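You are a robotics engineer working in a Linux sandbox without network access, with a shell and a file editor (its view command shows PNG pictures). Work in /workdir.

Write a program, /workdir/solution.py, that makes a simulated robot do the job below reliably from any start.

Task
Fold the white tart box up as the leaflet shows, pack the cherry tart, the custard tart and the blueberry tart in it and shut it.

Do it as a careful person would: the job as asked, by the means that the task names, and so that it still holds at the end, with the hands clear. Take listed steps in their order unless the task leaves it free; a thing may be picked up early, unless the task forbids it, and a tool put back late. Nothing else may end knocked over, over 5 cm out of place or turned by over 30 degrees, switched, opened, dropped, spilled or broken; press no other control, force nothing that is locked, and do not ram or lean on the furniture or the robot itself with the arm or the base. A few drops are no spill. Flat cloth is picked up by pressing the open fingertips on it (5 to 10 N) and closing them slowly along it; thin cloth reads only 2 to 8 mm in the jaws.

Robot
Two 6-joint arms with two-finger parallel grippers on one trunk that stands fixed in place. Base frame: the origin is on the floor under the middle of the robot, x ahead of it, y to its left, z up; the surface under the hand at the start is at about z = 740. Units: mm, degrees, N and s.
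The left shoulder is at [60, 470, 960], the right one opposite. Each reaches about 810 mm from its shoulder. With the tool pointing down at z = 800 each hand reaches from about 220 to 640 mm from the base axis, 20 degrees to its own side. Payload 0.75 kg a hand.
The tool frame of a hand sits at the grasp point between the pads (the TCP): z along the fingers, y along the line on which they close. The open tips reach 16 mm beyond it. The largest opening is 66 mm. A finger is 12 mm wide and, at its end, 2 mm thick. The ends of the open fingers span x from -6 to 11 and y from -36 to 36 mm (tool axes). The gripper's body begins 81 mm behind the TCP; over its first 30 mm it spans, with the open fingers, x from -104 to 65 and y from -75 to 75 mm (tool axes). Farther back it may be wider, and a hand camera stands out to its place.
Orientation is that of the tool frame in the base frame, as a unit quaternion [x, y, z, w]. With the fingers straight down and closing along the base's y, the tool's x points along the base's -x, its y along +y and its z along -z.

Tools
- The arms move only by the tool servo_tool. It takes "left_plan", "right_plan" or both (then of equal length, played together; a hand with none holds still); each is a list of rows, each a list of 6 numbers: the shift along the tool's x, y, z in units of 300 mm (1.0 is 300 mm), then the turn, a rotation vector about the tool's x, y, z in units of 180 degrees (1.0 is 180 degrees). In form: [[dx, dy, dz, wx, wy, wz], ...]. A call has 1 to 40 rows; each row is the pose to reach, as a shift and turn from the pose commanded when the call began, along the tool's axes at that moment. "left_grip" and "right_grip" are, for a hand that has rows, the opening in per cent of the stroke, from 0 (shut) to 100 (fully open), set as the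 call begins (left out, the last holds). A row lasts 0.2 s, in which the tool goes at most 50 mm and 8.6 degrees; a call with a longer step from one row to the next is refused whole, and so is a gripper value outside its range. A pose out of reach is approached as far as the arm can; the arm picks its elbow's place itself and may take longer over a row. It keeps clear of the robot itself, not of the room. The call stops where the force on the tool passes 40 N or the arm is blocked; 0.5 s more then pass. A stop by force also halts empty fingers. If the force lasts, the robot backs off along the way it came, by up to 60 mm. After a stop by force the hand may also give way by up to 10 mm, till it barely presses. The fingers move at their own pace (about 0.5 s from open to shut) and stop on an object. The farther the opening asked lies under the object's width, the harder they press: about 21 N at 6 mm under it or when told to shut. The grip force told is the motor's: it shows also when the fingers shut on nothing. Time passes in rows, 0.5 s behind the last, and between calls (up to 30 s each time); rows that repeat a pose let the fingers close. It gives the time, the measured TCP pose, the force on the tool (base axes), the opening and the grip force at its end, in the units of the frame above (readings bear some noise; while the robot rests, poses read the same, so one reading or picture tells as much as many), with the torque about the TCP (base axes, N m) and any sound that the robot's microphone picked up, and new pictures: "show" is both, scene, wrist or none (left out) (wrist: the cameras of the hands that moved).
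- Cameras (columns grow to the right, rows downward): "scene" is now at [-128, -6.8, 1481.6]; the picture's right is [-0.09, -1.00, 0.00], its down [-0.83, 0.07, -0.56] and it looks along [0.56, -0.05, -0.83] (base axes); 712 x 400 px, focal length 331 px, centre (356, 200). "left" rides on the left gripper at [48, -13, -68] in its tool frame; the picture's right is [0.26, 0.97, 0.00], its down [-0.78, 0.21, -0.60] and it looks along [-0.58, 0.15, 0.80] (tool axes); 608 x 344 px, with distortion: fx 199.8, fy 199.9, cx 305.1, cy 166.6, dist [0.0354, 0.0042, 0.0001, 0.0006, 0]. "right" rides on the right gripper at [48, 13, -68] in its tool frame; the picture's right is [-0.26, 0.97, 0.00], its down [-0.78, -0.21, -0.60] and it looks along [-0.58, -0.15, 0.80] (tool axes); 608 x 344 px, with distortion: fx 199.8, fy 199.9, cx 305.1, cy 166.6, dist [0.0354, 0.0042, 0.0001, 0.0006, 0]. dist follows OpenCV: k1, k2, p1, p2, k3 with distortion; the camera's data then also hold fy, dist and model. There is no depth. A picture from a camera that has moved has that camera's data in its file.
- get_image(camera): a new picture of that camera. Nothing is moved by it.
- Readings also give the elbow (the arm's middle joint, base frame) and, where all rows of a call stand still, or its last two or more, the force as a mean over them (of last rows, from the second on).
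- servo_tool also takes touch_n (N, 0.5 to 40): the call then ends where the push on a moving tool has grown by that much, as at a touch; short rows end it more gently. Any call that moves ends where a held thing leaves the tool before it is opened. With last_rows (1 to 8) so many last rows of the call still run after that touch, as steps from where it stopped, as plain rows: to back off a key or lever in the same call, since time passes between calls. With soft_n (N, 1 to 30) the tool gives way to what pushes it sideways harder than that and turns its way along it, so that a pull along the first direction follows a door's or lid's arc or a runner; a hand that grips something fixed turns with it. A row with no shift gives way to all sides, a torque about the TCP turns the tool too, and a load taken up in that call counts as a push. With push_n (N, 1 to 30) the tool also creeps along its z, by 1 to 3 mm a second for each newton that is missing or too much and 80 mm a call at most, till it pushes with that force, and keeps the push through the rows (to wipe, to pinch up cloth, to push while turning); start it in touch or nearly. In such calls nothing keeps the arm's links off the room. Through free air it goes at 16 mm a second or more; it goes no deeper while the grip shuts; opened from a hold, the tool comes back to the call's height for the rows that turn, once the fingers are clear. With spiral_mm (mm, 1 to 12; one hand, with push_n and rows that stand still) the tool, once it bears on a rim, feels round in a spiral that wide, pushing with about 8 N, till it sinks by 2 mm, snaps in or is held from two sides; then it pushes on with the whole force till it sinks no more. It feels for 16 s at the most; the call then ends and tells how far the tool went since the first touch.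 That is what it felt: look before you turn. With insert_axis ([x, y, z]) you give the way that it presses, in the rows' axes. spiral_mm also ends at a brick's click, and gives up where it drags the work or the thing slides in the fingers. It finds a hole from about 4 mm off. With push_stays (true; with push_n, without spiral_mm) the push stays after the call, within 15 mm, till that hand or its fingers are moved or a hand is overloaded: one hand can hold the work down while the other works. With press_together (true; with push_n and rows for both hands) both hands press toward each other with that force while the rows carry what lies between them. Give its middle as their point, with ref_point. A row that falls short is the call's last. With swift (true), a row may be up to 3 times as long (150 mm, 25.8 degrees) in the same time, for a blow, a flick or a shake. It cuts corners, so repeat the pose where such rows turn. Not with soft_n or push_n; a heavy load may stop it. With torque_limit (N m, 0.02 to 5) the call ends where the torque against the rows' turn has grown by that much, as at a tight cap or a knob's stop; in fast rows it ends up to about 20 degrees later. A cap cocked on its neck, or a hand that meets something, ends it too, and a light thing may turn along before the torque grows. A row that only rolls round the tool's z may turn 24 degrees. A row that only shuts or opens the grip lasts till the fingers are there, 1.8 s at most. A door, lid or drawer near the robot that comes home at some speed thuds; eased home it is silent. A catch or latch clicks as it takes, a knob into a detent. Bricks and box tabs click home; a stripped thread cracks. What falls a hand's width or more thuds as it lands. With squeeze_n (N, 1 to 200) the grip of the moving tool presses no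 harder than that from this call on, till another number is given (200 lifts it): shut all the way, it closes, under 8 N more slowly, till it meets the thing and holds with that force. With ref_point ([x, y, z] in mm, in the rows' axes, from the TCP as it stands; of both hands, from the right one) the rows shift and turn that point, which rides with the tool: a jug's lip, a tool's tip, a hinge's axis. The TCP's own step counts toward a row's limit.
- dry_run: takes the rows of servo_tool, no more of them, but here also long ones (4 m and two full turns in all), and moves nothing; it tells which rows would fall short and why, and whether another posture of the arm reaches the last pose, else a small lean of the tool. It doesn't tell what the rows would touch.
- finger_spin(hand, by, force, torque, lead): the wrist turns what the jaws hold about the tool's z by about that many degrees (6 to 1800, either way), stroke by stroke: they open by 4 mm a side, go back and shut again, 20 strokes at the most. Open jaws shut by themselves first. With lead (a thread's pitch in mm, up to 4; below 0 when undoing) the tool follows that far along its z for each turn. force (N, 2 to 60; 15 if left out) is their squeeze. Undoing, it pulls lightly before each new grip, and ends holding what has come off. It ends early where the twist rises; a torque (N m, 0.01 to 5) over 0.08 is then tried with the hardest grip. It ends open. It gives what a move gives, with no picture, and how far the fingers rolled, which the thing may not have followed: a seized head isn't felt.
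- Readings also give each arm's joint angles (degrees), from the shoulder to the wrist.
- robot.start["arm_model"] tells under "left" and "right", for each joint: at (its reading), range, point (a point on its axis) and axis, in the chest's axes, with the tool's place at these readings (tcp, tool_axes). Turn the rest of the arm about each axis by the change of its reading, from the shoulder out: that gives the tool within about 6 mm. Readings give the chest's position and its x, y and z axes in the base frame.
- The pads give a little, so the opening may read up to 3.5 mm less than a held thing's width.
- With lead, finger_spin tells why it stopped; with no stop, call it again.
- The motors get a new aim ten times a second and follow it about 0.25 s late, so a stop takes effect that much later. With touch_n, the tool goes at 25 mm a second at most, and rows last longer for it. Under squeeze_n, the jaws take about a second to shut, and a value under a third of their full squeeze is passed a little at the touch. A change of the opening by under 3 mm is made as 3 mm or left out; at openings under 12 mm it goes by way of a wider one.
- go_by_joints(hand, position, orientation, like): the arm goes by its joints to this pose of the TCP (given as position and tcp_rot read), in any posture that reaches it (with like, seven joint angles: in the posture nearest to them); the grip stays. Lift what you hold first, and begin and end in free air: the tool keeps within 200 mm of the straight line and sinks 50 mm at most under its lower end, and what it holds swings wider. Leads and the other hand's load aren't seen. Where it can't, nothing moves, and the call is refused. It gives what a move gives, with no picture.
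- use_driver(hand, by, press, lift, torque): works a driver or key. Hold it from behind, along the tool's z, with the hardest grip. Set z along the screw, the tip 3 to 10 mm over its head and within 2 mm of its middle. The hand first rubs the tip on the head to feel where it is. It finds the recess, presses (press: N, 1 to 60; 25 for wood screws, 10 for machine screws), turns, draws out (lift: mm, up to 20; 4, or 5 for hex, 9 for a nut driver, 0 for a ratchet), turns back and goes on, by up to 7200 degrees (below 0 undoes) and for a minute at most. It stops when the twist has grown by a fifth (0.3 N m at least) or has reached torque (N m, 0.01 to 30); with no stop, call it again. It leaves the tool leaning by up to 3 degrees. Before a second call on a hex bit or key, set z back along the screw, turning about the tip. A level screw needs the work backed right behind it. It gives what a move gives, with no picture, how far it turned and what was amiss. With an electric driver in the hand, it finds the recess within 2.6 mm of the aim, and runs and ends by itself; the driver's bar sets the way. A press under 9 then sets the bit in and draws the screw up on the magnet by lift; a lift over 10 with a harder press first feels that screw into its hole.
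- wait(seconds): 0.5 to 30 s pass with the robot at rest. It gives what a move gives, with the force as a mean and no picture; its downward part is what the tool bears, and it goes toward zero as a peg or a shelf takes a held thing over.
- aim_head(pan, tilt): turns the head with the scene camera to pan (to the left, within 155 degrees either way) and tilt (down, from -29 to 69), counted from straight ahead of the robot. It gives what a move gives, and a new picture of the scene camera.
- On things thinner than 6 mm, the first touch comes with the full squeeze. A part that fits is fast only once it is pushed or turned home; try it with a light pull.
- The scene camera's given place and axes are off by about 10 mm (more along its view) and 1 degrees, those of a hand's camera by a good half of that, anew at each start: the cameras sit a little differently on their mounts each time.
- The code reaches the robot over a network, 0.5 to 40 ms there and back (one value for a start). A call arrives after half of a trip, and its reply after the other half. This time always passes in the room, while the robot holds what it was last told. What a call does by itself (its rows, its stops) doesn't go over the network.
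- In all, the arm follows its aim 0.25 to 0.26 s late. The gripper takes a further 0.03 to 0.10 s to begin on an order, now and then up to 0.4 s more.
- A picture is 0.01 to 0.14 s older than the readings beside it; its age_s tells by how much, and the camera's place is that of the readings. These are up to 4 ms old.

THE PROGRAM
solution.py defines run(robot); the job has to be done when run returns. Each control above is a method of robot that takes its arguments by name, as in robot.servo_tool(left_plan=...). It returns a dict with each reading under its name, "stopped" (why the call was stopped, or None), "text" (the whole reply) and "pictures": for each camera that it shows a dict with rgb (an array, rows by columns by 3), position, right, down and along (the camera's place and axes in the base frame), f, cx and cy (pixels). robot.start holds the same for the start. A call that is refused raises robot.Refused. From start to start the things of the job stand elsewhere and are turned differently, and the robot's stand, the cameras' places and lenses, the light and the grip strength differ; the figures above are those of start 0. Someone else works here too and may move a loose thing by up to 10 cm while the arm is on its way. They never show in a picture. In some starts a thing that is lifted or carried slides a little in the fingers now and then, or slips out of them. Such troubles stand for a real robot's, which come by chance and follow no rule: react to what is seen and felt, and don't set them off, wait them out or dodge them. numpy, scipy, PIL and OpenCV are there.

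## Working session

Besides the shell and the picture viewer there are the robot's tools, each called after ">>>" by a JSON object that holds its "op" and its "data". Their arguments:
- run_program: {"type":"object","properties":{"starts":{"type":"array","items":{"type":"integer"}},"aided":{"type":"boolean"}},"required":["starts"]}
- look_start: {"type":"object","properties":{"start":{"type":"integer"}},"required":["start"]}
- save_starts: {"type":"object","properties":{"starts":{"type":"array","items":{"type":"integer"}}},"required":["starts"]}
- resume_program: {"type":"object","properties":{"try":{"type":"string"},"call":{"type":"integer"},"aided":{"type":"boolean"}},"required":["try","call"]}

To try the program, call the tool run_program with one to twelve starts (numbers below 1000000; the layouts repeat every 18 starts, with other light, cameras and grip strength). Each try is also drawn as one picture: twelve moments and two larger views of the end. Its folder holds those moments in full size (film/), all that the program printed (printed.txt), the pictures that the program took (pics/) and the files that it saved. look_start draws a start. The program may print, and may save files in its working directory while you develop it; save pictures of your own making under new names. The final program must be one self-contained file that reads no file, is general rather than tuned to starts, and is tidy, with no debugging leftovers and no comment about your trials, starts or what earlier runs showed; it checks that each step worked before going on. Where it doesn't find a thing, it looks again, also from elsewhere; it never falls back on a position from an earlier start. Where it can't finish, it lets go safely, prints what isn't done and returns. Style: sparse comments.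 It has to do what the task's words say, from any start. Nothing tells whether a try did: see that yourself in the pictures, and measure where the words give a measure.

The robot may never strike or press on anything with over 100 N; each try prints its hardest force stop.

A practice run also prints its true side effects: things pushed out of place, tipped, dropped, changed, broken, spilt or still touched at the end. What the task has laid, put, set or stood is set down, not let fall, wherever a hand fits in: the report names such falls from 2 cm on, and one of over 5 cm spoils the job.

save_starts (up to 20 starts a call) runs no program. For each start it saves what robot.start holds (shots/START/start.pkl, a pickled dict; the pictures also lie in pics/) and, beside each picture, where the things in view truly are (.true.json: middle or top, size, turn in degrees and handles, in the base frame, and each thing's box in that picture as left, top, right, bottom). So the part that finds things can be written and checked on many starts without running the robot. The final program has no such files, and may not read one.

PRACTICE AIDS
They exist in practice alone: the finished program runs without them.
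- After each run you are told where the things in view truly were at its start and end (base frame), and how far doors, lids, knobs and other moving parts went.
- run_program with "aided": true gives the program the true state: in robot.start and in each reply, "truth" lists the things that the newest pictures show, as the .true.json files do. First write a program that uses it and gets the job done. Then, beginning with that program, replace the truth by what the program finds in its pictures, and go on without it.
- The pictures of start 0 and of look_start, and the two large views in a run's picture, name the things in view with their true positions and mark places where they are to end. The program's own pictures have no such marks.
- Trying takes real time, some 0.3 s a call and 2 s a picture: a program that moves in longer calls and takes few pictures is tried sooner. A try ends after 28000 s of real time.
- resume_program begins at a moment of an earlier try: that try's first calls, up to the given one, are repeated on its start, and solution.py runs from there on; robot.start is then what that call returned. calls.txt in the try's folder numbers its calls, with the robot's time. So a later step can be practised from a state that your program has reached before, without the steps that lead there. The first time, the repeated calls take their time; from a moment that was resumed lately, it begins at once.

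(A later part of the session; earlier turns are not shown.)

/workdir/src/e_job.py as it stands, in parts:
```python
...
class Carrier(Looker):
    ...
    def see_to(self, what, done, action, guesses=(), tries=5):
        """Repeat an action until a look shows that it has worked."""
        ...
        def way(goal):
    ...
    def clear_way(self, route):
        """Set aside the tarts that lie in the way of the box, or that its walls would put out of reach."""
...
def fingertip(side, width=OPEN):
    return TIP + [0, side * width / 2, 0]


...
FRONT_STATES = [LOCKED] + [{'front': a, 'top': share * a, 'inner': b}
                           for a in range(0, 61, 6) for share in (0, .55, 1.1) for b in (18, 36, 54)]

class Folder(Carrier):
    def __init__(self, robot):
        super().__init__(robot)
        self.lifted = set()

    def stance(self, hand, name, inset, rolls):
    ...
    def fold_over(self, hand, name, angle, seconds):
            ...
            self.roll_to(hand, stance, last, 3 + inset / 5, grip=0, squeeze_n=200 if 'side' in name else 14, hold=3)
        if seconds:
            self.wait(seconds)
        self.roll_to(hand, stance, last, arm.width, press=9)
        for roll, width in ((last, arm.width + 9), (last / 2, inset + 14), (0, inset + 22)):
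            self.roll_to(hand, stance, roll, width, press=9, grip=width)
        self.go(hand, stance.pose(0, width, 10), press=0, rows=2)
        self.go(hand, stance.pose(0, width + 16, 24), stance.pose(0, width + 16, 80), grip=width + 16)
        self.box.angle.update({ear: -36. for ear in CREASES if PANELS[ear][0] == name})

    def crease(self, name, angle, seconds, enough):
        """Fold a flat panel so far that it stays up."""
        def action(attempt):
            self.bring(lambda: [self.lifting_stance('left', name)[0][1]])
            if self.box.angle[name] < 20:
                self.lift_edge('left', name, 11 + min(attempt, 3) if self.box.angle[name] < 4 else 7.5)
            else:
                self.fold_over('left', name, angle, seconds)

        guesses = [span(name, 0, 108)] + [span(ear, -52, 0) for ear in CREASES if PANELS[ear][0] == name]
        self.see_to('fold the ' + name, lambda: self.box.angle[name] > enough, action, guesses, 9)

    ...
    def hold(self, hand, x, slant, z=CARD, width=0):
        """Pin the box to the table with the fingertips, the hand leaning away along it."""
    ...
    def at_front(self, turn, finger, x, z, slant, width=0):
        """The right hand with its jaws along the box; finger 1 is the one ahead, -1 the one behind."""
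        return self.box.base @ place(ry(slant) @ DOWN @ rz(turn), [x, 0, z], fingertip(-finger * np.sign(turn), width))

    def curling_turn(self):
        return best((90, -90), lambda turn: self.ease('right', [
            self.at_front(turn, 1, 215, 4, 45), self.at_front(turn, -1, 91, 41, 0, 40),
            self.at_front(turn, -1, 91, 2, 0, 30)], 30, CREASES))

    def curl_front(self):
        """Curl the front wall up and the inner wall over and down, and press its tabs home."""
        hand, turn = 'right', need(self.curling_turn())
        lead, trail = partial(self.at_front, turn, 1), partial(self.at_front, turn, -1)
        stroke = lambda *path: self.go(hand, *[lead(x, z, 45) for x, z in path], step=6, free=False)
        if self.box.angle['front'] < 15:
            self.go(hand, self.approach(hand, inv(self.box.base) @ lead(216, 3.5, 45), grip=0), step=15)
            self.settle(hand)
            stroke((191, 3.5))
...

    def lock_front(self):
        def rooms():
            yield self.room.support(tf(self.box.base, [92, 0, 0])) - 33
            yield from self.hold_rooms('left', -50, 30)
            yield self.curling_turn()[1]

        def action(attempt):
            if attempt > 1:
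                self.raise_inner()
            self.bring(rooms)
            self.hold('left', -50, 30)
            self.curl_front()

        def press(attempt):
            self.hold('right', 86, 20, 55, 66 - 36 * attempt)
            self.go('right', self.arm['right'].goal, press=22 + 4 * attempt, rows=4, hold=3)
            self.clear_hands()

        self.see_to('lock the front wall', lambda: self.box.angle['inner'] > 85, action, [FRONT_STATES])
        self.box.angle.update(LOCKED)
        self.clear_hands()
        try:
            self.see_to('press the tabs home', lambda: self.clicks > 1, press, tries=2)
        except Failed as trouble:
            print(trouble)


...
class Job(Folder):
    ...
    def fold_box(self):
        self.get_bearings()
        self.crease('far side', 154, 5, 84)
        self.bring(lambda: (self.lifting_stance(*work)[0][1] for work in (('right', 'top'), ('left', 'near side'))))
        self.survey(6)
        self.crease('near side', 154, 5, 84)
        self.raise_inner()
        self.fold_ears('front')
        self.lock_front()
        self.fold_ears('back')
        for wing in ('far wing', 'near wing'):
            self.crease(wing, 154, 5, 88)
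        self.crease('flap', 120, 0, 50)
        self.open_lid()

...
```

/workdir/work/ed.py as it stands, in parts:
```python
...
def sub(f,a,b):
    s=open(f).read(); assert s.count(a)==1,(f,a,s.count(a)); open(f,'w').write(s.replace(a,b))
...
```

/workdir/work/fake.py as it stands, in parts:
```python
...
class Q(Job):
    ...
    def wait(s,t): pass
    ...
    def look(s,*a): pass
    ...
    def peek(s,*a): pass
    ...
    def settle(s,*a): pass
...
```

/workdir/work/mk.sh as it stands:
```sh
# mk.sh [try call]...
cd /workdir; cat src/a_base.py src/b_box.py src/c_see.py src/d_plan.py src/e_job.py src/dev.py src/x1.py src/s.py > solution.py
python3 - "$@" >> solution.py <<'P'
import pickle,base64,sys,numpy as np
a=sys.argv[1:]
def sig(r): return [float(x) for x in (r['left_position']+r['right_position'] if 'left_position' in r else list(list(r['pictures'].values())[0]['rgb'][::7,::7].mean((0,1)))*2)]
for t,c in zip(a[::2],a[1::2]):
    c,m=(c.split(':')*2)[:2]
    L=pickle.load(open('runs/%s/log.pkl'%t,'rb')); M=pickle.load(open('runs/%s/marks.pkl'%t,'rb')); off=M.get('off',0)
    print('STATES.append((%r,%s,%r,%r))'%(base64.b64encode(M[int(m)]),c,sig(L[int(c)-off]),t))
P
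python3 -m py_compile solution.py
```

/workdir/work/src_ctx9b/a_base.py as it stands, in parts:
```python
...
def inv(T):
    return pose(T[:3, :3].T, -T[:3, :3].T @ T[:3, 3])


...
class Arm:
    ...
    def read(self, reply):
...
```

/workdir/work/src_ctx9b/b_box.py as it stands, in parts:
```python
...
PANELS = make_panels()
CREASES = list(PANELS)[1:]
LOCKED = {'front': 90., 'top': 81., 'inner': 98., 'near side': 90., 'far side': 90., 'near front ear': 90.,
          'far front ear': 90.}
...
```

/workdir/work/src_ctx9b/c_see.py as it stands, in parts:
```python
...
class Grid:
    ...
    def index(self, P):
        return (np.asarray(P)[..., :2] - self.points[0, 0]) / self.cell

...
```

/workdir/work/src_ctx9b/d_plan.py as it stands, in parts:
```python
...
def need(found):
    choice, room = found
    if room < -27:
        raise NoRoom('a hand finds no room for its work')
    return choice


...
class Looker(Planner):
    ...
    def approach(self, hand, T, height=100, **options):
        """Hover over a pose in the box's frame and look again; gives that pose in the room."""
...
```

```bash
cd /workdir && cat work/ed.py; cp -r src work/src_ctx10a; python3 - <<'P'
exec(open('work/ed.py').read())
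s=open('src/e_job.py').read()
a=s.index("    def curl_front(self):"); b=s.index("    def lock_front(self):")
new='''    def raise_front(self, turn):
        """Stand the front wall up, with one finger behind it and the other over the inner wall."""
        hand, angle = 'right', self.box.angle
        lead, trail = partial(self.at_front, turn, 1), partial(self.at_front, turn, -1)
        stroke = lambda *path: self.go(hand, *[lead(x, z, 45) for x, z in path], step=6, free=False)
        if angle['front'] > 30 and angle['top'] + angle['inner'] > 70:
            self.go(hand, self.approach(hand, inv(self.box.base) @ trail(150, 50, 45, 46), 110, grip=46), step=15)
            return self.jaws_at(turn, (116, 27, 45, 46), (103, 34, 45, 46), (88, 36, 45, 46), (88, 40, 45, 32))
        if angle['front'] < 15:
            self.go(hand, self.approach(hand, inv(self.box.base) @ lead(216, 3.5, 45), grip=0), step=15)
            self.settle(hand)
            stroke((191, 3.5))
            stroke((187, 17), (180, 32), (167, 48))
        else:
            self.approach(hand, inv(self.box.base) @ lead(200, 20, 45), 130, grip=0)
            stroke((200, 20))
        stroke((165, 4), (143, 3))
        stroke((140, 14), (133, 28), (122, 40), (110, 48), (100, 51))
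        self.jaws_at(turn, (103, 55, 45, 13), (101, 52, 45, 28))
        for x, z in ((76, 70), (70, 64), (67, 56), (70, 57)):
            self.go(hand, lead(x, z, 45, 28), step=5, free=False)

    def jaws_at(self, turn, *steps):
        """Lead the right hand's outer fingertip along the front wall: x, z, slant and opening for each step."""
        for x, z, slant, width in steps:
            self.go('right', self.at_front(turn, -1, x, z, slant, width), grip=width, step=8, turn=4, rows=3, free=False)

    def curl_front(self):
        """Curl the front wall up and the inner wall over and down, and press its tabs home."""
        hand, turn = 'right', need(self.curling_turn())
        trail, jaws = partial(self.at_front, turn, -1), partial(self.jaws_at, turn)
        self.raise_front(turn)
        # The narrow top of the wall is creased first, or the inner wall would take all of the bending.
        jaws((88, 44, 45, 22), (87, 46, 45, 16))
        for force in (8, 14):
            self.go(hand, trail(87, 46, 45, 16), press=force, at=fingertip(-np.sign(turn), 16), rows=3, hold=2)
        self.wait(4)
        self.go(hand, trail(89, 46, 45, 16), press=0, rows=3, free=False)
        jaws((92, 40, 40, 26), (95, 33, 22, 38), (94, 25, 0, 42), (93, 15, 0, 35), (92, 9, 0, 30), (92, 7, 0, 23),
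             (92, 7, 0, 16), (92, 8, 0, 10))
        self.go(hand, trail(91, 9, 0, 9), grip=0, rows=3, hold=3, free=False)
        for force in (8, 14, 20, 26):
            if self.clicks < 2:
                self.go(hand, trail(91, 6, 0, 9), press=force, rows=3, hold=2)
        self.go(hand, trail(91, 8, 0, 9), press=0, rows=3, free=False)
        jaws((95, 9, 0, 20))
        self.go(hand, trail(95, 90, 0, 20), free=False)
        self.box.angle.update(LOCKED)

'''
s=s[:a]+new+s[b:]
def rep(x,y):
    global s
    assert s.count(x)==1,x
    s=s.replace(x,y)
rep("""            self.hold('left', -50, 30)
            self.curl_front()""","""            self.hold('left', -50, 30, width=30)
            self.curl_front()""")
rep("""            self.hold('right', 86, 20, 55, 66 - 36 * attempt)
            self.go('right', self.arm['right'].goal, press=22 + 4 * attempt, rows=4, hold=3)
""","""            self.hold('right', 86, 20, 55, 66 - 36 * (attempt % 2))
            for force in (22, 27, 31)[:attempt + 2]:
                if self.clicks < 2:
                    self.go('right', self.arm['right'].goal, press=force, rows=4, hold=3)
""")
rep("lambda: self.clicks > 1, press, tries=2)","lambda: self.clicks > 1, press, tries=3)")
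rep("for share in (0, .55, 1.1) for b in (18, 36, 54)]","for share in (0, .6, 1) for b in (18, 36, 54, 70)]")
rep("        self.lifted = set()\n","        self.lifted, self.shallow = set(), set()\n")
rep("""        self.box.angle.update({ear: -36. for ear in CREASES if PANELS[ear][0] == name})
""","""        self.box.angle.update({ear: -36. for ear in CREASES if PANELS[ear][0] == name})
        # From a low start the jaws can't reach far enough in to push a side's ears out of the way.
        self.shallow = {name} if 'side' in name and edge > 35 else set()
""")
rep("""        self.see_to('fold the ' + name, lambda: self.box.angle[name] > enough, action, guesses, 9)""",
"""        self.see_to('fold the ' + name, lambda: self.box.angle[name] > enough and name not in self.shallow, action,
                    guesses, 10)""")
rep("self.crease(wing, 154, 5, 88)","self.crease(wing, 154, 5, 83)")
open('src/e_job.py','w').write(s)
P
cat > src/s.py <<'P'
def old(s):
    hand='right'; turn=need(s.curling_turn())
    lead,trail=partial(s.at_front,turn,1),partial(s.at_front,turn,-1)
    s.raise_front(turn)
    for x, z in ((78, 56), (78, 50)): s.go(hand, lead(x, z, 45, 28), step=5, free=False)
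    s.jaws_at(turn,(95,33,22,38),(94,25,0,42),(93,15,0,35),(92,8,0,30),(92,8,0,23),(92,8,0,16),(92,8,0,10)); s.peek('old')
    s.jaws_at(turn,(95,9,0,20)); s.go(hand, trail(95, 90, 0, 20), free=False); s.box.angle.update(LOCKED); s.look(FRONT_STATES)
def script(s):
    s.depth=1
    s.clear_way([s.box.base]); s.hold('left',-50,30,width=30); old(s)
    go=s.go
    def g(hand,*a,**k):
        go(hand,*a,**k)
        if hand=='right' and k.get('rows')==3: s.box.angle.update(front=-5,top=-5,inner=-5); s.peek('%s/%s'%(k.get('grip'),k.get('press')))
    s.go=g
    s.curl_front(); s.go=go; s.look(FRONT_STATES); s.lock_front()
P
bash work/mk.sh 070_start44 353 070_start42 374 070_start46 419
```

```text
A,B,C,D,E=['/workdir/src/%s.py'%f for f in ('a_base','b_box','c_see','d_plan','e_job')]
def sub(f,a,b):
    s=open(f).read(); assert s.count(a)==1,(f,a,s.count(a)); open(f,'w').write(s.replace(a,b))
def between(f,a,b,new):
    s=open(f).read(); assert s.count(a)==1,(f,a,s.count(a)); i=s.index(a); j=s.index(b,i+len(a)) if b else len(s); open(f,'w').write(s[:i]+new+s[j:])
```

>>> {"op": "resume_program", "data": {"try": "070_start44", "call": 353, "aided": true}}

```text
start 44: the program ran to its end; ended at 1127 s after 356 calls; force stops 0; side effects: tart box is still touched; picture: runs/073_start44/film.png
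truly, at the start (base frame, mm): white tart box middle [397.0, 5.0, 741.0], turned -4.0 degrees; cherry tart middle [278.0, -252.0, 751.0], turned 103.0 degrees; white tart box inside top [397.0, 6.0, 743.0], turned -4.0 degrees; custard tart middle [487.0, -296.0, 751.0], turned 114.0 degrees; blueberry tart middle [589.0, -265.0, 751.0], turned 117.0 degrees; white tart box left side middle [286.0, 12.0, 741.0], turned to -0.0 degrees (shut 90.0, open 0.0); white tart box back wall middle [404.0, 120.0, 741.0], turned to -0.0 degrees (shut 90.0, open 0.0); white tart box left back ear middle [294.0, 127.0, 741.0], turned to 0.0 degrees (shut 90.0, open 0.0); white tart box front wall middle [389.0, -111.0, 741.0], turned to -0.0 degrees (shut 90.0, open 0.0); white tart box left front ear middle [279.0, -103.0, 741.0], turned to -0.0 degrees (shut 90.0, open 0.0); white tart box right side middle [507.0, -3.0, 741.0], turned to -0.0 degrees (shut 90.0, open 0.0); white tart box wall top middle [387.0, -141.0, 741.0], turned to -0.0 degrees (shut 90.0, open 0.0); white tart box right back ear middle [514.0, 112.0, 741.0], turned to 0.0 degrees (shut 90.0, open 0.0); white tart box inner wall middle [385.0, -170.0, 741.0], turned to -0.0 degrees (shut 90.0, open 0.0); white tart box right front ear middle [499.0, -118.0, 741.0], turned to -0.0 degrees (shut 90.0, open 0.0); white tart box lid middle [411.0, 230.0, 741.0], turned to 0.0 degrees (shut 90.0, open 0.0)
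truly, at the end (base frame, mm): white tart box middle [402.0, -17.0, 741.0], turned 8.0 degrees; cherry tart middle [278.0, -252.0, 751.0], turned 103.0 degrees; white tart box inside top [402.0, -15.0, 743.0], turned 8.0 degrees; custard tart middle [515.0, -280.0, 751.0], turned 116.0 degrees; blueberry tart middle [589.0, -265.0, 751.0], turned 117.0 degrees; white tart box inner wall middle [415.0, -113.0, 799.0], turned to 72.1 degrees (shut 90.0, open 0.0); white tart box back wall middle [386.0, 98.0, 742.0], turned to 0.0 degrees (shut 90.0, open 0.0); white tart box wall top middle [419.0, -137.0, 787.0], turned to 35.0 degrees (shut 90.0, open 0.0); white tart box front wall middle [416.0, -121.0, 763.0], turned to 52.1 degrees (shut 90.0, open 0.0); white tart box left front ear middle [357.0, -111.0, 771.0], turned to 86.9 degrees (shut 90.0, open 0.0); white tart box left side middle [316.0, -29.0, 768.0], turned to 84.5 degrees (shut 90.0, open 0.0); white tart box right side middle [487.0, -5.0, 768.0], turned to 85.7 degrees (shut 90.0, open 0.0); white tart box left back ear middle [298.0, 85.0, 768.0], turned to -5.6 degrees (shut 90.0, open 0.0); white tart box right back ear middle [476.0, 109.0, 768.0], turned to -9.5 degrees (shut 90.0, open 0.0); white tart box lid middle [371.0, 207.0, 742.0], turned to -0.0 degrees (shut 90.0, open 0.0); white tart box left lid wing middle [271.0, 197.0, 742.0], turned to 0.1 degrees (shut 90.0, open 0.0)
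truly, parts that move: white tart box left side turns from 90 (shut) to 0 (open) degrees: -0 at the start, -0 to 88 on the way, 84.5 at the end; white tart box back wall turns from 90 (shut) to 0 (open) degrees: -0 at the start, -0 to 0.5 on the way, 0 at the end; white tart box left back ear turns from 90 (shut) to 0 (open) degrees: 0 at the start, -5.6 to 0 on the way, -5.6 at the end; white tart box front wall turns from 90 (shut) to 0 (open) degrees: -0 at the start, -0 to 92.6 on the way, 52.1 at the end; white tart box left front ear turns from 90 (shut) to 0 (open) degrees: -0 at the start, -0 to 117 on the way, 86.9 at the end; white tart box right side turns from 90 (shut) to 0 (open) degrees: -0 at the start, -0 to 88 on the way, 85.7 at the end; white tart box wall top turns from 90 (shut) to 0 (open) degrees: -0 at the start, -0 to 61.8 on the way, 35 at the end; white tart box right back ear turns from 90 (shut) to 0 (open) degrees: 0 at the start, -9.5 to 0 on the way, -9.5 at the end
.] m[0. 2. 2.] w8/28
    123 None/26 d(3 2 -0.0) fro=90 top=61 inn=119 ns=88 nbe=-6 fs=88 ffe=87 l F[ 1.  1. 14.] m[-1.  4.  0.] w30/0 r F[-2.  3. 33.] m[0. 2. 2.] w8/28
    125 None/0 d(3 1 -0.2) fro=90 top=61 inn=118 ns=88 nbe=-6 fs=88 ffe=87 l F[-2. -0. 17.] m[-1.  3.  0.] w30/0 r F[ 1. -1.  1.] m[1. 1. 1.] w8/28
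    127 20/None d(3 1 -0.2) fro=90 top=52 inn=114 ns=88 nbe=-6 fs=88 ffe=87 l F[ 0.  1. 15.] m[-1.  4.  0.] w30/0 r F[-0. -1.  1.] m[-2.  0.  3.] w20/0
# 129 (401 -26 -82) fro=52 top=34 inn=71 ns=84 nfe=87 fs=86 ffe=87 err [-3.5  1.7 -0.2] sh0.84 SAW top=42/34 SAW inn=65/71 SAW nbe=-1/-6
== 483 lock the front wall t261
# 133 (401 -26 -82) err [-3.1  3.1 -0.2] sh0.84 SAW top=42/34 SAW inn=66/71 SAW nbe=-1/-6
  NOTE 140 stopped in row 3 (right hand): the held thing left the tool
  NOTE 143 stopped in row 4 (right hand): the held thing left the tool
  NOTE 155 stopped in row 5 (right hand): the held thing left the tool
# 168 (402 -26 -82) fro=52 top=35 inn=72 ns=84 nfe=87 fs=86 ffe=87 err [-3.8  1.9 -0. ] sh0.83 SAW top=43/35 SAW inn=66/72 SAW nbe=-1/-6
# 172 (402 -26 -82) err [-3.4  3.1 -0. ] sh0.84 SAW top=42/35 SAW inn=66/72 SAW nbe=-1/-6
  NOTE 179 stopped in row 5 (right hand): the held thing left the tool
  NOTE 192 stopped in row 4 (right hand): the held thing left the tool
# 205 (402 -25 -82) fro=52 top=35 inn=72 ns=84 nfe=87 fs=86 ffe=87 err [-4.2  1.5 -0.3] sh0.86 SAW nbe=-1/-6
# 216 (401 -25 -82) err [-4.3  1.3 -0.1] sh0.88 SAW nbe=-1/-6
# 223 (401 -25 -82) err [-3.7  2.3 -0.3] sh0.85 SAW nbe=-1/-6
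  NOTE 243 stopped in row 3 (right hand): the held thing left the tool
  NOTE 245 stopped in row 1 (right hand): the held thing left the tool
# 256 (402 -24 -82) fro=52 top=35 inn=72 ns=84 nfe=87 fs=86 ffe=87 err [-3.8  1.8 -0.2] sh0.83 SAW nbe=-1/-6
# 267 (401 -22 -82) err [-4.1  1.5 -0.1] sh0.89 SAW nbe=-1/-6
# 275 (401 -22 -82) err [-3.5  2.3 -0.1] sh0.84 SAW nbe=-1/-6
# 304 (403 -22 -82) fro=52 top=35 inn=72 ns=84 nfe=87 fs=86 ffe=87 err [-3.5  1.9 -0.1] sh0.81 SAW top=43/35 SAW inn=66/72 SAW nbe=-1/-6
# 315 (401 -19 -82) err [-3.6  1.3 -0.1] sh0.90 SAW top=43/35 SAW inn=66/72 SAW nbe=-1/-6
# 324 (401 -19 -82) err [-3.   2.8 -0.1] sh0.82 SAW top=42/35 SAW inn=66/72 SAW nbe=-1/-6
  NOTE 344 stopped in row 5 (right hand): the held thing left the tool
# 355 (402 -17 -82) fro=52 top=35 inn=72 ns=84 nfe=87 fs=86 ffe=87 err [-3.5  1.9  0. ] sh0.81 SAW top=44/35 SAW inn=66/72 SAW nbe=-1/-6
FAILED could not lock the front wall
calls 356 real 876
```

```bash
cd /workdir && sed -n 4,36p runs/073_start44/printed.txt | sed -E 's/nbe=-6 //; s/l F.*r F/r F/' | cut -c1-150
```

```text
# 34 (400 -29 -83) err [-3.9  1.7 -0.3] sh0.85 SAW nbe=-1/-6
  NOTE 57 stopped in row 2 (right hand): the held thing left the tool
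  NOTE 60 stopped in row 4 (right hand): the held thing left the tool
    63 old d(1 7 0.8) fro=90 top=57 inn=120 ns=88 nfe=90 fs=88 ffe=90 r F[-0.  1.  1.] m[-3.  3.  6.] w10/4
# 66 (402 -27 -82) fro=52 top=30 inn=70 ns=84 nfe=87 fs=86 ffe=87 err [-3.3  1.4 -0. ] sh0.78 SAW top=47/30 SAW inn=56/70 SAW nbe=-1/-6
# 70 (402 -27 -82) err [-2.4  3.7  0. ] sh0.80 SAW top=46/30 SAW inn=57/70 SAW nbe=-1/-6
    74 46/None d(4 2 -0.0) fro=62 top=34 inn=79 nfe=91 ffe=87 r F[-0.  0.  1.] m[-0.  0.  0.] w46/0
    76 46/None d(4 2 -0.0) fro=65 top=32 inn=74 nfe=87 ffe=87 r F[ 1. -2. -3.] m[ 4.  1. -2.] w46/1
    78 46/None d(4 2 -0.0) fro=84 top=30 inn=70 ffe=87 r F[ 4. -2.  0.] m[ 7.  3. -3.] w46/2
    80 32/None d(3 2 0.1) fro=90 top=30 inn=70 nfe=92 ffe=87 r F[ 0.  2. -2.] m[ 4.  3. -1.] w33/1
  NOTE 81 stopped in row 5 (right hand): the held thing left the tool
    84 22/None d(3 2 0.1) fro=89 top=34 inn=75 ffe=87 r F[2. 1. 1.] m[ 5.  2. -1.] w22/1
    86 16/None d(3 2 0.1) fro=90 top=36 inn=96 nfe=92 ffe=87 r F[2. 0. 1.] m[ 4.  3. -1.] w16/7
    88 None/8 d(3 2 0.1) fro=90 top=37 inn=96 nfe=91 ffe=87 r F[2. 1. 9.] m[ 5.  3. -1.] w16/6
    90 None/14 d(3 2 0.1) fro=89 top=41 inn=96 ffe=87 r F[ 1.  2. 14.] m[ 5.  3. -2.] w16/7
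    93 None/0 d(3 2 0.1) fro=88 top=40 inn=95 ffe=87 r F[1. 1. 0.] m[ 4.  3. -1.] w16/6
    95 26/None d(3 2 0.1) fro=83 top=33 inn=78 ffe=87 r F[2. 1. 0.] m[4. 2. 1.] w26/1
    97 38/None d(3 2 0.1) fro=83 top=35 inn=85 ffe=87 r F[ 1. -1.  0.] m[2. 1. 1.] w38/1
    99 42/None d(3 2 0.1) fro=86 top=39 inn=98 ns=87 ffe=87 r F[ 2. -1.  1.] m[1. 2. 2.] w42/0
    101 35/None d(3 2 0.1) fro=89 top=43 inn=104 ffe=87 r F[-2.  2. -0.] m[-1.  3.  3.] w35/1
    103 30/None d(3 2 0.1) fro=89 top=44 inn=111 ffe=87 r F[-1.  1.  1.] m[-0.  4.  2.] w29/2
    105 23/None d(2 3 0.3) fro=90 top=46 inn=118 ns=87 ffe=87 r F[ 1. -1.  2.] m[-0.  4.  3.] w22/3
  NOTE 106 stopped in row 3 (right hand): the held thing left the tool
    109 16/None d(2 3 0.8) fro=90 top=52 inn=121 ns=88 ffe=87 r F[-1.  3. -0.] m[-0.  5.  2.] w14/3
  NOTE 110 stopped in row 5 (right hand): the held thing left the tool
    113 10/None d(3 2 0.1) fro=90 top=58 inn=120 ns=88 fs=88 ffe=87 r F[-2.  3. -1.] m[-1.  3.  1.] w10/4
    115 0/None d(3 2 -0.2) fro=90 top=59 inn=120 ns=88 fs=88 ffe=87 r F[-0.  0. -3.] m[1. 2. 0.] w8/28
    117 None/8 d(3 2 -0.2) fro=90 top=59 inn=120 ns=88 fs=88 ffe=87 r F[ 3. -3. 13.] m[0. 2. 3.] w8/28
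    119 None/14 d(3 2 -0.2) fro=90 top=60 inn=120 ns=88 fs=88 ffe=87 r F[-0.  1. 19.] m[0. 2. 3.] w8/28
    121 None/20 d(3 2 -0.2) fro=90 top=60 inn=119 ns=88 fs=88 ffe=87 r F[-2.  3. 27.] m[0. 2. 2.] w8/28
    123 None/26 d(3 2 -0.0) fro=90 top=61 inn=119 ns=88 fs=88 ffe=87 r F[-2.  3. 33.] m[0. 2. 2.] w8/28
    125 None/0 d(3 1 -0.2) fro=90 top=61 inn=118 ns=88 fs=88 ffe=87 r F[ 1. -1.  1.] m[1. 1. 1.] w8/28
    127 20/None d(3 1 -0.2) fro=90 top=52 inn=114 ns=88 fs=88 ffe=87 r F[-0. -1.  1.] m[-2.  0.  3.] w20/0
```

```bash
cd /workdir && python3 - <<'P'
exec(open('work/ed.py').read())
sub(E,"        for force in (8, 14):\n","        for force in (8, 14, 19):\n")
P
cat > src/s.py <<'P'
def script(s):
    s.depth=1
    s.clear_way([s.box.base]); s.hold('left',-50,30,width=30)
    go=s.go
    def g(hand,*a,**k):
        go(hand,*a,**k)
        if hand=='right' and k.get('rows')==3: s.box.angle.update(front=-5,top=-5,inner=-5); s.peek('%s/%s'%(k.get('grip'),k.get('press')))
    s.go=g
    s.curl_front(); s.go=go; s.look(FRONT_STATES)
    if s.box.angle['inner']>85: s.lock_front()
P
bash work/mk.sh 070_start44 353 070_start42 374 070_start46 419
```

```text
(no output)
```

>>> {"op": "resume_program", "data": {"try": "070_start44", "call": 353, "aided": true}}

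```text
start 44: the program ran to its end; ended at 746 s after 105 calls; force stops 0; side effects: none; picture: runs/074_start44/film.png
truly, at the start (base frame, mm): white tart box middle [397.0, 5.0, 741.0], turned -4.0 degrees; cherry tart middle [278.0, -252.0, 751.0], turned 103.0 degrees; white tart box inside top [397.0, 6.0, 743.0], turned -4.0 degrees; custard tart middle [487.0, -296.0, 751.0], turned 114.0 degrees; blueberry tart middle [589.0, -265.0, 751.0], turned 117.0 degrees; white tart box left side middle [286.0, 12.0, 741.0], turned to -0.0 degrees (shut 90.0, open 0.0); white tart box back wall middle [404.0, 120.0, 741.0], turned to -0.0 degrees (shut 90.0, open 0.0); white tart box left back ear middle [294.0, 127.0, 741.0], turned to 0.0 degrees (shut 90.0, open 0.0); white tart box front wall middle [389.0, -111.0, 741.0], turned to -0.0 degrees (shut 90.0, open 0.0); white tart box left front ear middle [279.0, -103.0, 741.0], turned to -0.0 degrees (shut 90.0, open 0.0); white tart box right side middle [507.0, -3.0, 741.0], turned to -0.0 degrees (shut 90.0, open 0.0); white tart box wall top middle [387.0, -141.0, 741.0], turned to -0.0 degrees (shut 90.0, open 0.0); white tart box right back ear middle [514.0, 112.0, 741.0], turned to 0.0 degrees (shut 90.0, open 0.0); white tart box inner wall middle [385.0, -170.0, 741.0], turned to -0.0 degrees (shut 90.0, open 0.0); white tart box right front ear middle [499.0, -118.0, 741.0], turned to -0.0 degrees (shut 90.0, open 0.0); white tart box lid middle [411.0, 230.0, 741.0], turned to 0.0 degrees (shut 90.0, open 0.0)
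truly, at the end (base frame, mm): white tart box middle [399.0, -27.0, 742.0], turned 7.0 degrees; cherry tart middle [278.0, -252.0, 751.0], turned 103.0 degrees; white tart box inside top [399.0, -25.0, 743.0], turned 7.0 degrees; custard tart middle [516.0, -278.0, 751.0], turned 114.0 degrees; blueberry tart middle [589.0, -265.0, 751.0], turned 117.0 degrees; white tart box lid flap middle [358.0, 303.0, 742.0], turned to 0.0 degrees (shut 90.0, open 0.0); white tart box lid middle [371.0, 198.0, 741.0], turned to 0.0 degrees (shut 90.0, open 0.0); white tart box left lid wing middle [271.0, 189.0, 742.0], turned to 0.1 degrees (shut 90.0, open 0.0); white tart box right lid wing middle [470.0, 214.0, 742.0], turned to 0.0 degrees (shut 90.0, open 0.0); white tart box left front ear middle [355.0, -119.0, 769.0], turned to 89.6 degrees (shut 90.0, open 0.0); white tart box wall top middle [410.0, -112.0, 795.0], turned to 79.2 degrees (shut 90.0, open 0.0); white tart box front wall middle [410.0, -115.0, 768.0], turned to 89.6 degrees (shut 90.0, open 0.0); white tart box inner wall middle [409.0, -108.0, 770.0], turned to 99.9 degrees (shut 90.0, open 0.0); white tart box left back ear middle [298.0, 76.0, 768.0], turned to -5.6 degrees (shut 90.0, open 0.0); white tart box back wall middle [385.0, 88.0, 741.0], turned to -0.0 degrees (shut 90.0, open 0.0); white tart box right back ear middle [473.0, 98.0, 768.0], turned to -9.5 degrees (shut 90.0, open 0.0)
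truly, parts that move: white tart box left side turns from 90 (shut) to 0 (open) degrees: -0 at the start, -0 to 89.9 on the way, 88.8 at the end; white tart box back wall turns from 90 (shut) to 0 (open) degrees: -0 at the start, -0 to 0.3 on the way, -0 at the end; white tart box left back ear turns from 90 (shut) to 0 (open) degrees: 0 at the start, -5.6 to 0 on the way, -5.6 at the end; white tart box front wall turns from 90 (shut) to 0 (open) degrees: -0 at the start, -0 to 91.4 on the way, 89.6 at the end; white tart box left front ear turns from 90 (shut) to 0 (open) degrees: -0 at the start, -0 to 102.8 on the way, 89.6 at the end; white tart box right side turns from 90 (shut) to 0 (open) degrees: -0 at the start, -0 to 89.9 on the way, 88.8 at the end; white tart box wall top turns from 90 (shut) to 0 (open) degrees: -0 at the start, -0 to 95.7 on the way, 79.2 at the end; white tart box right back ear turns from 90 (shut) to 0 (open) degrees: 0 at the start, -9.5 to 0 on the way, -9.5 at the end
(2 5 0.3) fro=91 top=53 inn=25 nfe=94 nbe=-6 ffe=94 l F[ 0.  1. 16.] m[1. 3. 0.] w30/0 r F[ 2. -2.  4.] m[-0.  4.  5.] w26/0
    68 38/None d(2 5 0.3) fro=91 top=63 inn=42 nfe=96 nbe=-6 ffe=96 l F[ 0.  1. 16.] m[1. 3. 0.] w30/0 r F[ 1. -0.  5.] m[1. 7. 6.] w38/1
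    70 42/None d(2 5 0.3) fro=90 top=78 inn=55 ns=88 nfe=92 nbe=-6 fs=88 ffe=92 l F[ 1.  1. 16.] m[1. 3. 0.] w30/0 r F[-1.  2.  3.] m[-2.  4.  3.] w42/0
    72 35/None d(2 5 0.3) fro=90 top=92 inn=57 ns=90 nfe=91 nbe=-6 fs=90 ffe=91 l F[ 1.  1. 17.] m[1. 3. 0.] w30/0 r F[-1. -0.  1.] m[-1.  3.  1.] w34/1
    74 30/None d(2 5 0.3) fro=89 top=96 inn=60 ns=90 nfe=90 nbe=-6 fs=90 ffe=90 l F[ 0.  1. 16.] m[0. 3. 1.] w30/0 r F[-2.  3.  1.] m[-2.  3.  1.] w31/1
    76 23/None d(2 5 0.3) fro=89 top=94 inn=66 ns=90 nfe=90 nbe=-6 fs=90 ffe=90 l F[ 1. -0. 16.] m[0. 3. 1.] w30/0 r F[-1.  1.  0.] m[-3.  3.  3.] w25/9
    78 16/None d(2 5 0.3) fro=89 top=77 inn=92 ns=88 nfe=90 nbe=-6 fs=88 ffe=90 l F[-1.  0. 17.] m[0. 2. 1.] w30/0 r F[ 1. -1. -0.] m[-3.  3.  4.] w18/10
  NOTE 79 stopped in row 5 (right hand): the held thing left the tool
    82 10/None d(2 5 0.3) fro=90 top=70 inn=109 ns=88 nfe=90 nbe=-6 fs=88 ffe=90 l F[ 3.  2. 16.] m[0. 3. 1.] w30/0 r F[-0. -1. -2.] m[-2.  2.  3.] w11/2
    84 0/None d(1 5 0.3) fro=90 top=70 inn=110 ns=88 nfe=90 nbe=-6 fs=88 ffe=90 l F[ 2.  2. 15.] m[0. 3. 1.] w30/0 r F[ 0.  0. -3.] m[-1.  3.  3.] w8/24
    86 None/8 d(1 6 0.5) fro=90 top=70 inn=110 ns=88 nfe=90 nbe=-6 fs=88 ffe=90 l F[ 3.  2. 15.] m[-0.  3.  0.] w30/1 r F[ 4. -4. 11.] m[-2.  3.  5.] w8/24
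    88 None/14 d(1 6 0.5) fro=90 top=72 inn=109 ns=88 nfe=90 nbe=-6 fs=88 ffe=90 l F[ 3.  3. 15.] m[-0.  3.  0.] w30/0 r F[ 1. -1. 22.] m[-2.  3.  4.] w8/24
    90 None/20 d(1 6 0.5) fro=90 top=74 inn=107 ns=88 nfe=90 nbe=-6 fs=88 ffe=90 l F[ 3.  2. 15.] m[-0.  3.  0.] w30/0 r F[-0.  0. 26.] m[-2.  3.  4.] w8/24
    92 None/26 d(1 6 0.5) fro=90 top=79 inn=101 ns=89 nfe=90 nbe=-6 fs=89 ffe=90 l F[ 3.  2. 15.] m[-0.  3.  0.] w30/0 r F[-1.  2. 29.] m[-2.  3.  3.] w8/24
  NOTE 93 heard: click, click
    94 None/0 d(1 4 -0.0) fro=90 top=80 inn=100 ns=89 nfe=90 nbe=-6 fs=89 ffe=90 l F[ 1.  2. 17.] m[0. 2. 1.] w30/0 r F[ 1. -1. -2.] m[-1.  2.  2.] w8/24
    96 20/None d(1 4 -0.0) fro=90 top=79 inn=100 ns=89 nfe=90 nbe=-6 fs=89 ffe=90 l F[ 3.  2. 16.] m[0. 2. 0.] w30/0 r F[-2.  2. -1.] m[-2.  2.  1.] w20/0
# 98 (401 -29 -83) fro=90 top=79 inn=100 ns=89 nfe=90 fs=89 ffe=90 err [-4.1  1.5  0. ] sh0.89 SAW nbe=-1/-6
calls 105 real 205
```

```bash
cd /workdir && sed -n 4,36p runs/074_start44/printed.txt | sed -E 's/nbe=-6 //; s/l F.*r F/r F/' | cut -c1-150
```

```text
# 32 (400 -29 -83) err [-4.   1.4 -0.3] sh0.85 SAW nbe=-1/-6
    43 13/None d(2 4 0.1) fro=83 top=2 inn=20 ns=84 nfe=88 ffe=89 r F[2. 0. 1.] m[4. 4. 3.] w13/0
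    45 28/None d(2 5 0.3) fro=90 top=3 inn=21 ns=84 nfe=90 ffe=90 r F[ 2.  3. -0.] m[4. 5. 2.] w28/0
    51 22/None d(2 5 0.3) fro=91 top=36 inn=28 ns=84 nfe=96 ffe=98 r F[ 2. -2.  3.] m[2. 5. 6.] w22/0
    53 16/None d(2 5 0.3) fro=91 top=37 inn=28 ns=84 nfe=98 ffe=100 r F[3. 1. 3.] m[2. 6. 6.] w18/5
    55 None/8 d(2 5 0.3) fro=91 top=38 inn=28 ns=84 nfe=94 ffe=96 r F[ 1.  3. 11.] m[2. 6. 6.] w18/4
    57 None/14 d(2 5 0.3) fro=89 top=48 inn=32 ns=84 nfe=92 ffe=91 r F[-0.  4. 16.] m[4. 6. 3.] w18/8
    59 None/19 d(2 5 0.3) fro=85 top=64 inn=36 nfe=89 ffe=89 r F[ 0.  4. 20.] m[ 6.  6. -0.] w18/14
  NOTE 61 stopped in row 5 (right hand): the held thing left the tool
    64 None/0 d(2 5 0.3) fro=90 top=45 inn=23 nfe=92 ffe=92 r F[ 2. -2.  2.] m[3. 4. 6.] w14/0
    66 26/None d(2 5 0.3) fro=91 top=53 inn=25 nfe=94 ffe=94 r F[ 2. -2.  4.] m[-0.  4.  5.] w26/0
    68 38/None d(2 5 0.3) fro=91 top=63 inn=42 nfe=96 ffe=96 r F[ 1. -0.  5.] m[1. 7. 6.] w38/1
    70 42/None d(2 5 0.3) fro=90 top=78 inn=55 ns=88 nfe=92 fs=88 ffe=92 r F[-1.  2.  3.] m[-2.  4.  3.] w42/0
    72 35/None d(2 5 0.3) fro=90 top=92 inn=57 ns=90 nfe=91 fs=90 ffe=91 r F[-1. -0.  1.] m[-1.  3.  1.] w34/1
    74 30/None d(2 5 0.3) fro=89 top=96 inn=60 ns=90 nfe=90 fs=90 ffe=90 r F[-2.  3.  1.] m[-2.  3.  1.] w31/1
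    76 23/None d(2 5 0.3) fro=89 top=94 inn=66 ns=90 nfe=90 fs=90 ffe=90 r F[-1.  1.  0.] m[-3.  3.  3.] w25/9
    78 16/None d(2 5 0.3) fro=89 top=77 inn=92 ns=88 nfe=90 fs=88 ffe=90 r F[ 1. -1. -0.] m[-3.  3.  4.] w18/10
  NOTE 79 stopped in row 5 (right hand): the held thing left the tool
    82 10/None d(2 5 0.3) fro=90 top=70 inn=109 ns=88 nfe=90 fs=88 ffe=90 r F[-0. -1. -2.] m[-2.  2.  3.] w11/2
    84 0/None d(1 5 0.3) fro=90 top=70 inn=110 ns=88 nfe=90 fs=88 ffe=90 r F[ 0.  0. -3.] m[-1.  3.  3.] w8/24
    86 None/8 d(1 6 0.5) fro=90 top=70 inn=110 ns=88 nfe=90 fs=88 ffe=90 r F[ 4. -4. 11.] m[-2.  3.  5.] w8/24
    88 None/14 d(1 6 0.5) fro=90 top=72 inn=109 ns=88 nfe=90 fs=88 ffe=90 r F[ 1. -1. 22.] m[-2.  3.  4.] w8/24
    90 None/20 d(1 6 0.5) fro=90 top=74 inn=107 ns=88 nfe=90 fs=88 ffe=90 r F[-0.  0. 26.] m[-2.  3.  4.] w8/24
    92 None/26 d(1 6 0.5) fro=90 top=79 inn=101 ns=89 nfe=90 fs=89 ffe=90 r F[-1.  2. 29.] m[-2.  3.  3.] w8/24
  NOTE 93 heard: click, click
    94 None/0 d(1 4 -0.0) fro=90 top=80 inn=100 ns=89 nfe=90 fs=89 ffe=90 r F[ 1. -1. -2.] m[-1.  2.  2.] w8/24
    96 20/None d(1 4 -0.0) fro=90 top=79 inn=100 ns=89 nfe=90 fs=89 ffe=90 r F[-2.  2. -1.] m[-2.  2.  1.] w20/0
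# 98 (401 -29 -83) fro=90 top=79 inn=100 ns=89 nfe=90 fs=89 ffe=90 err [-4.1  1.5  0. ] sh0.89 SAW nbe=-1/-6
calls 105 real 205
```

```bash
cd /workdir && echo "def script(s): s.do()" > src/s.py && bash work/mk.sh && rm -rf work/src_ctx10b && cp -r src work/src_ctx10b; OMP_NUM_THREADS=1 timeout 500 python3 work/fake.py '0' '8 15' 2>&1 | tail -5
```

```text
                                                                   ~~~~^^^^^^^^^^^^^^^^^^^^
  File "<string>", line 1
    [8 15]
     ^^^^
SyntaxError: invalid syntax. Perhaps you forgot a comma?
```

```bash
cd /workdir && cat work/fake.py; OMP_NUM_THREADS=1 timeout 500 python3 work/fake.py '0' '8,15' 2>&1 | tail -5
```

```text
import sys,types,io,contextlib
exec(open('work/hd.py').read())
for f in ('d_plan','e_job'): exec(compile(open('/workdir/src/%s.py'%f).read(),'/workdir/src/%s.py'%f,'exec'))
class Q(Job):
    # seed 0: exact; seeds 1..99: creep and vision noise; from 100: layout shaken too
    def __init__(s,k,seed=0):
        Mover.__init__=lambda s,r: None; Calibration.__init__=lambda *a: None
        s.arm={h:Arm(h) for h in SIGN}; s.clicks=0; super().__init__(types.SimpleNamespace(start=None)); s.robot=types.SimpleNamespace(Refused=KeyboardInterrupt)
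        st,b,T=shot(k); s.box=b; s.out=[]; s.worst={}; s.what='start'; s.rng=np.random.default_rng(seed*100+k); s.seed=seed; s.n=0
        for h,a in s.arm.items(): a.goal=PARK[h]; a.width=66; a.grip_force=0; a.q=ik(h,a.goal)
        p=st['pictures']['scene']; v=View(p,told_pose(p),(15,1.5)); fit(Box(b.base),[v],np.r_[[.001]*3,b.slack()],(12,8,4,3,2))
        if PARKED.get(k): v=View(*PARKED[k],(1,1))
        d=shift(*s.noise(4,2),0); v.camera=d@v.camera; b.base=d@b.base
        s.room.add_table(v,b); s.room.add_leaflet(v,b)
        s.true={n:np.array(T[n+' tart']['centre'][:2])+d[:2,3] for n in TARTS}
        if seed>=100:
            for _ in range(200):
                B=shift(*s.noise(30,2),0)@b.base@pose(rz(s.noise(7,1)[0])); c={n:x+s.noise(35,2) for n,x in s.true.items()}; cl=s.clearance([Box(B)]); P=np.array(list(c.values()))
                if s.gap_at(B)>-10 and s.room.support(Box(B).rims())>-5 and s.room.grid.read(cl,P).min()>35 and s.room.support(P)>35 and stretch(P).max()<690 and P[:,0].min()>260 and s.room.gap(np.c_[P,[TABLE]*3])>50 and min(norm(P-np.roll(P,1,0),axis=1))>65:
                    b.base=B; s.true=c; break
        s.out.append('[%.0f %.0f %.0f]'%(*b.base[:2,3],yaw_of(b.base))+' '.join('%s(%.0f,%.0f)'%(n[:2],*x) for n,x in s.true.items())+' |')
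    def noise(s,sd,n): return s.rng.normal(0,sd*(s.seed>0),n)
    def creep(s,sd=4): s.box.base=shift(*s.noise(sd,2),0)@s.box.base@pose(rz(s.noise(.6,1)[0]))
    def wait(s,t): pass
    def anchor(s,h): pass
    def get_bearings(s): s.find_tarts()
    def survey(s,n): s.clear_hands()
    def view(s,n): pass
    def look(s,*a): pass
    def follow(s,b,*a): return 1,s.box
    def peek(s,*a): pass
    def note_tarts(s,v,kinds,*a):
        for k in kinds: s.tarts[k]=s.true[k].copy(); s.axes[k]=UP; s.unsure=s.unsure-{k}
    def settle(s,*a): pass
    def insist(s,*a,**k): pass
    def box_at(s,b):
        inn=[k for k in s.tarts if s.packed(k)]; super().box_at(b); s.true.update({k:s.tarts[k].copy() for k in inn})
    def carry(s,kind,hand,pick,put):
        s.n+=1; s.out.append('%s:%s(%.0f,%.0f)%d/%d'%(kind[:2],hand[0],*tf(put,PAD)[:2],*[round(deg(np.arccos(-T[2,2]))) for T in (pick,put)])); super().carry(kind,hand,pick,put); s.true[kind]=tf(put,PAD)[:2]+s.noise(2.5,2)
    def moved(s,r,t): s.box_at(r[-1]); s.creep(2); s.out.append('%s[%.0f %.0f %.0f g%.0f]'%(t,*r[-1][:2,3],yaw_of(r[-1]),min(s.gap_at(b) for b in r)+18))
    def slide(s,r): super().slide(r); s.moved(r,'')
    def drag(s,r): super().drag(r); s.moved(r,'drag')
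    def see_to(s,what,*a,**k): s.what=what; s.out.append(''.join(w[0] for w in what.split()[2:]).upper()); super().see_to(what,*a,**k)
    def lift_edge(s,h,n,q): super().lift_edge(h,n,q); s.box.angle.update({'inner':18} if n=='top' else {n:28}); s.creep()
    def fold_over(s,h,n,a,t): super().fold_over(h,n,a,t); s.box.angle[n]=(90+s.noise(2,1)[0]) if a>130 else 60; s.creep(2)
    def twist_ear(s,h,n): super().twist_ear(h,n); s.box.angle[n]=87; s.creep(2)
    def lift_lid(s): super().lift_lid(); s.box.angle['back']=18; s.creep(1)
    def curl_front(s): super().curl_front(); s.clicks=2; s.creep(2)
    def pack_tarts(s): s.what='pack'; s.out.append('P'); super().pack_tarts()
    def go(s,h,*path,grip=None,press=None,squeeze_n=None,**k):
        a=s.arm[h]
        if grip is not None: a.width=45 if squeeze_n==3 else grip
        if press is not None: a.press=press
        for T in divide(a.goal,path,30,10):
            q=ik(h,T)
            if q is None: raise Failed('REACH')
            P=tf(T,block_points(hand_blocks(h,a.width)))
            for t,m in (('j',min((q-Q_MIN).min(),(Q_MAX-q).min(),q[4]-8,q[2]-20)-3),('deck',block_gap(DECK,P)-12),('leaf',s.room.gap(P)-10)):
                if m<s.worst.get((s.what,t),0): s.worst[s.what,t]=m
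        a.goal=T; a.q=q
PARKED={}
def ev(a):
    t=time.time(); s=Q(*a); f=io.StringIO(); bad=''
    with contextlib.redirect_stdout(f):
        s.do()
    msgs=f.getvalue().split('\n')[:-1]; bad=''.join(m for m in msgs if 'Not done' in m); msgs=[m for m in msgs if not m.startswith(('Not done','The box is'))]; w={'%s %s'%k:round(v) for k,v in s.worst.items() if v<-2}
    return a,bad,s.n,'%d:%d t%.0f '%(*a,time.time()-t)+' '.join(s.out)[:700]+' '+bad+('\n      '+str(w) if w else '')+''.join('\n      %dx %s'%(msgs.count(m),m) for m in dict.fromkeys(msgs)),len(msgs)
if __name__=='__main__':
    import multiprocessing as mp
    # fake.py seeds layouts [-v]
    seeds=eval('[%s]'%sys.argv[1]) if len(sys.argv)>1 else [0]; ks=eval('[%s]'%sys.argv[2]) if len(sys.argv)>2 else range(18); R=[]
    for r in mp.Pool(int(__import__('os').environ.get('NP',2))).imap(ev,[(k,sd) for sd in seeds for k in ks]):
        R.append(r)
        if r[1] or r[4] or '-v' in sys.argv: print(r[3],flush=True)
    print('failed',[r[0] for r in R if r[1]],'of',len(R),'carries',np.mean([r[2] for r in R]))
failed [] of 2 carries 5.5
```

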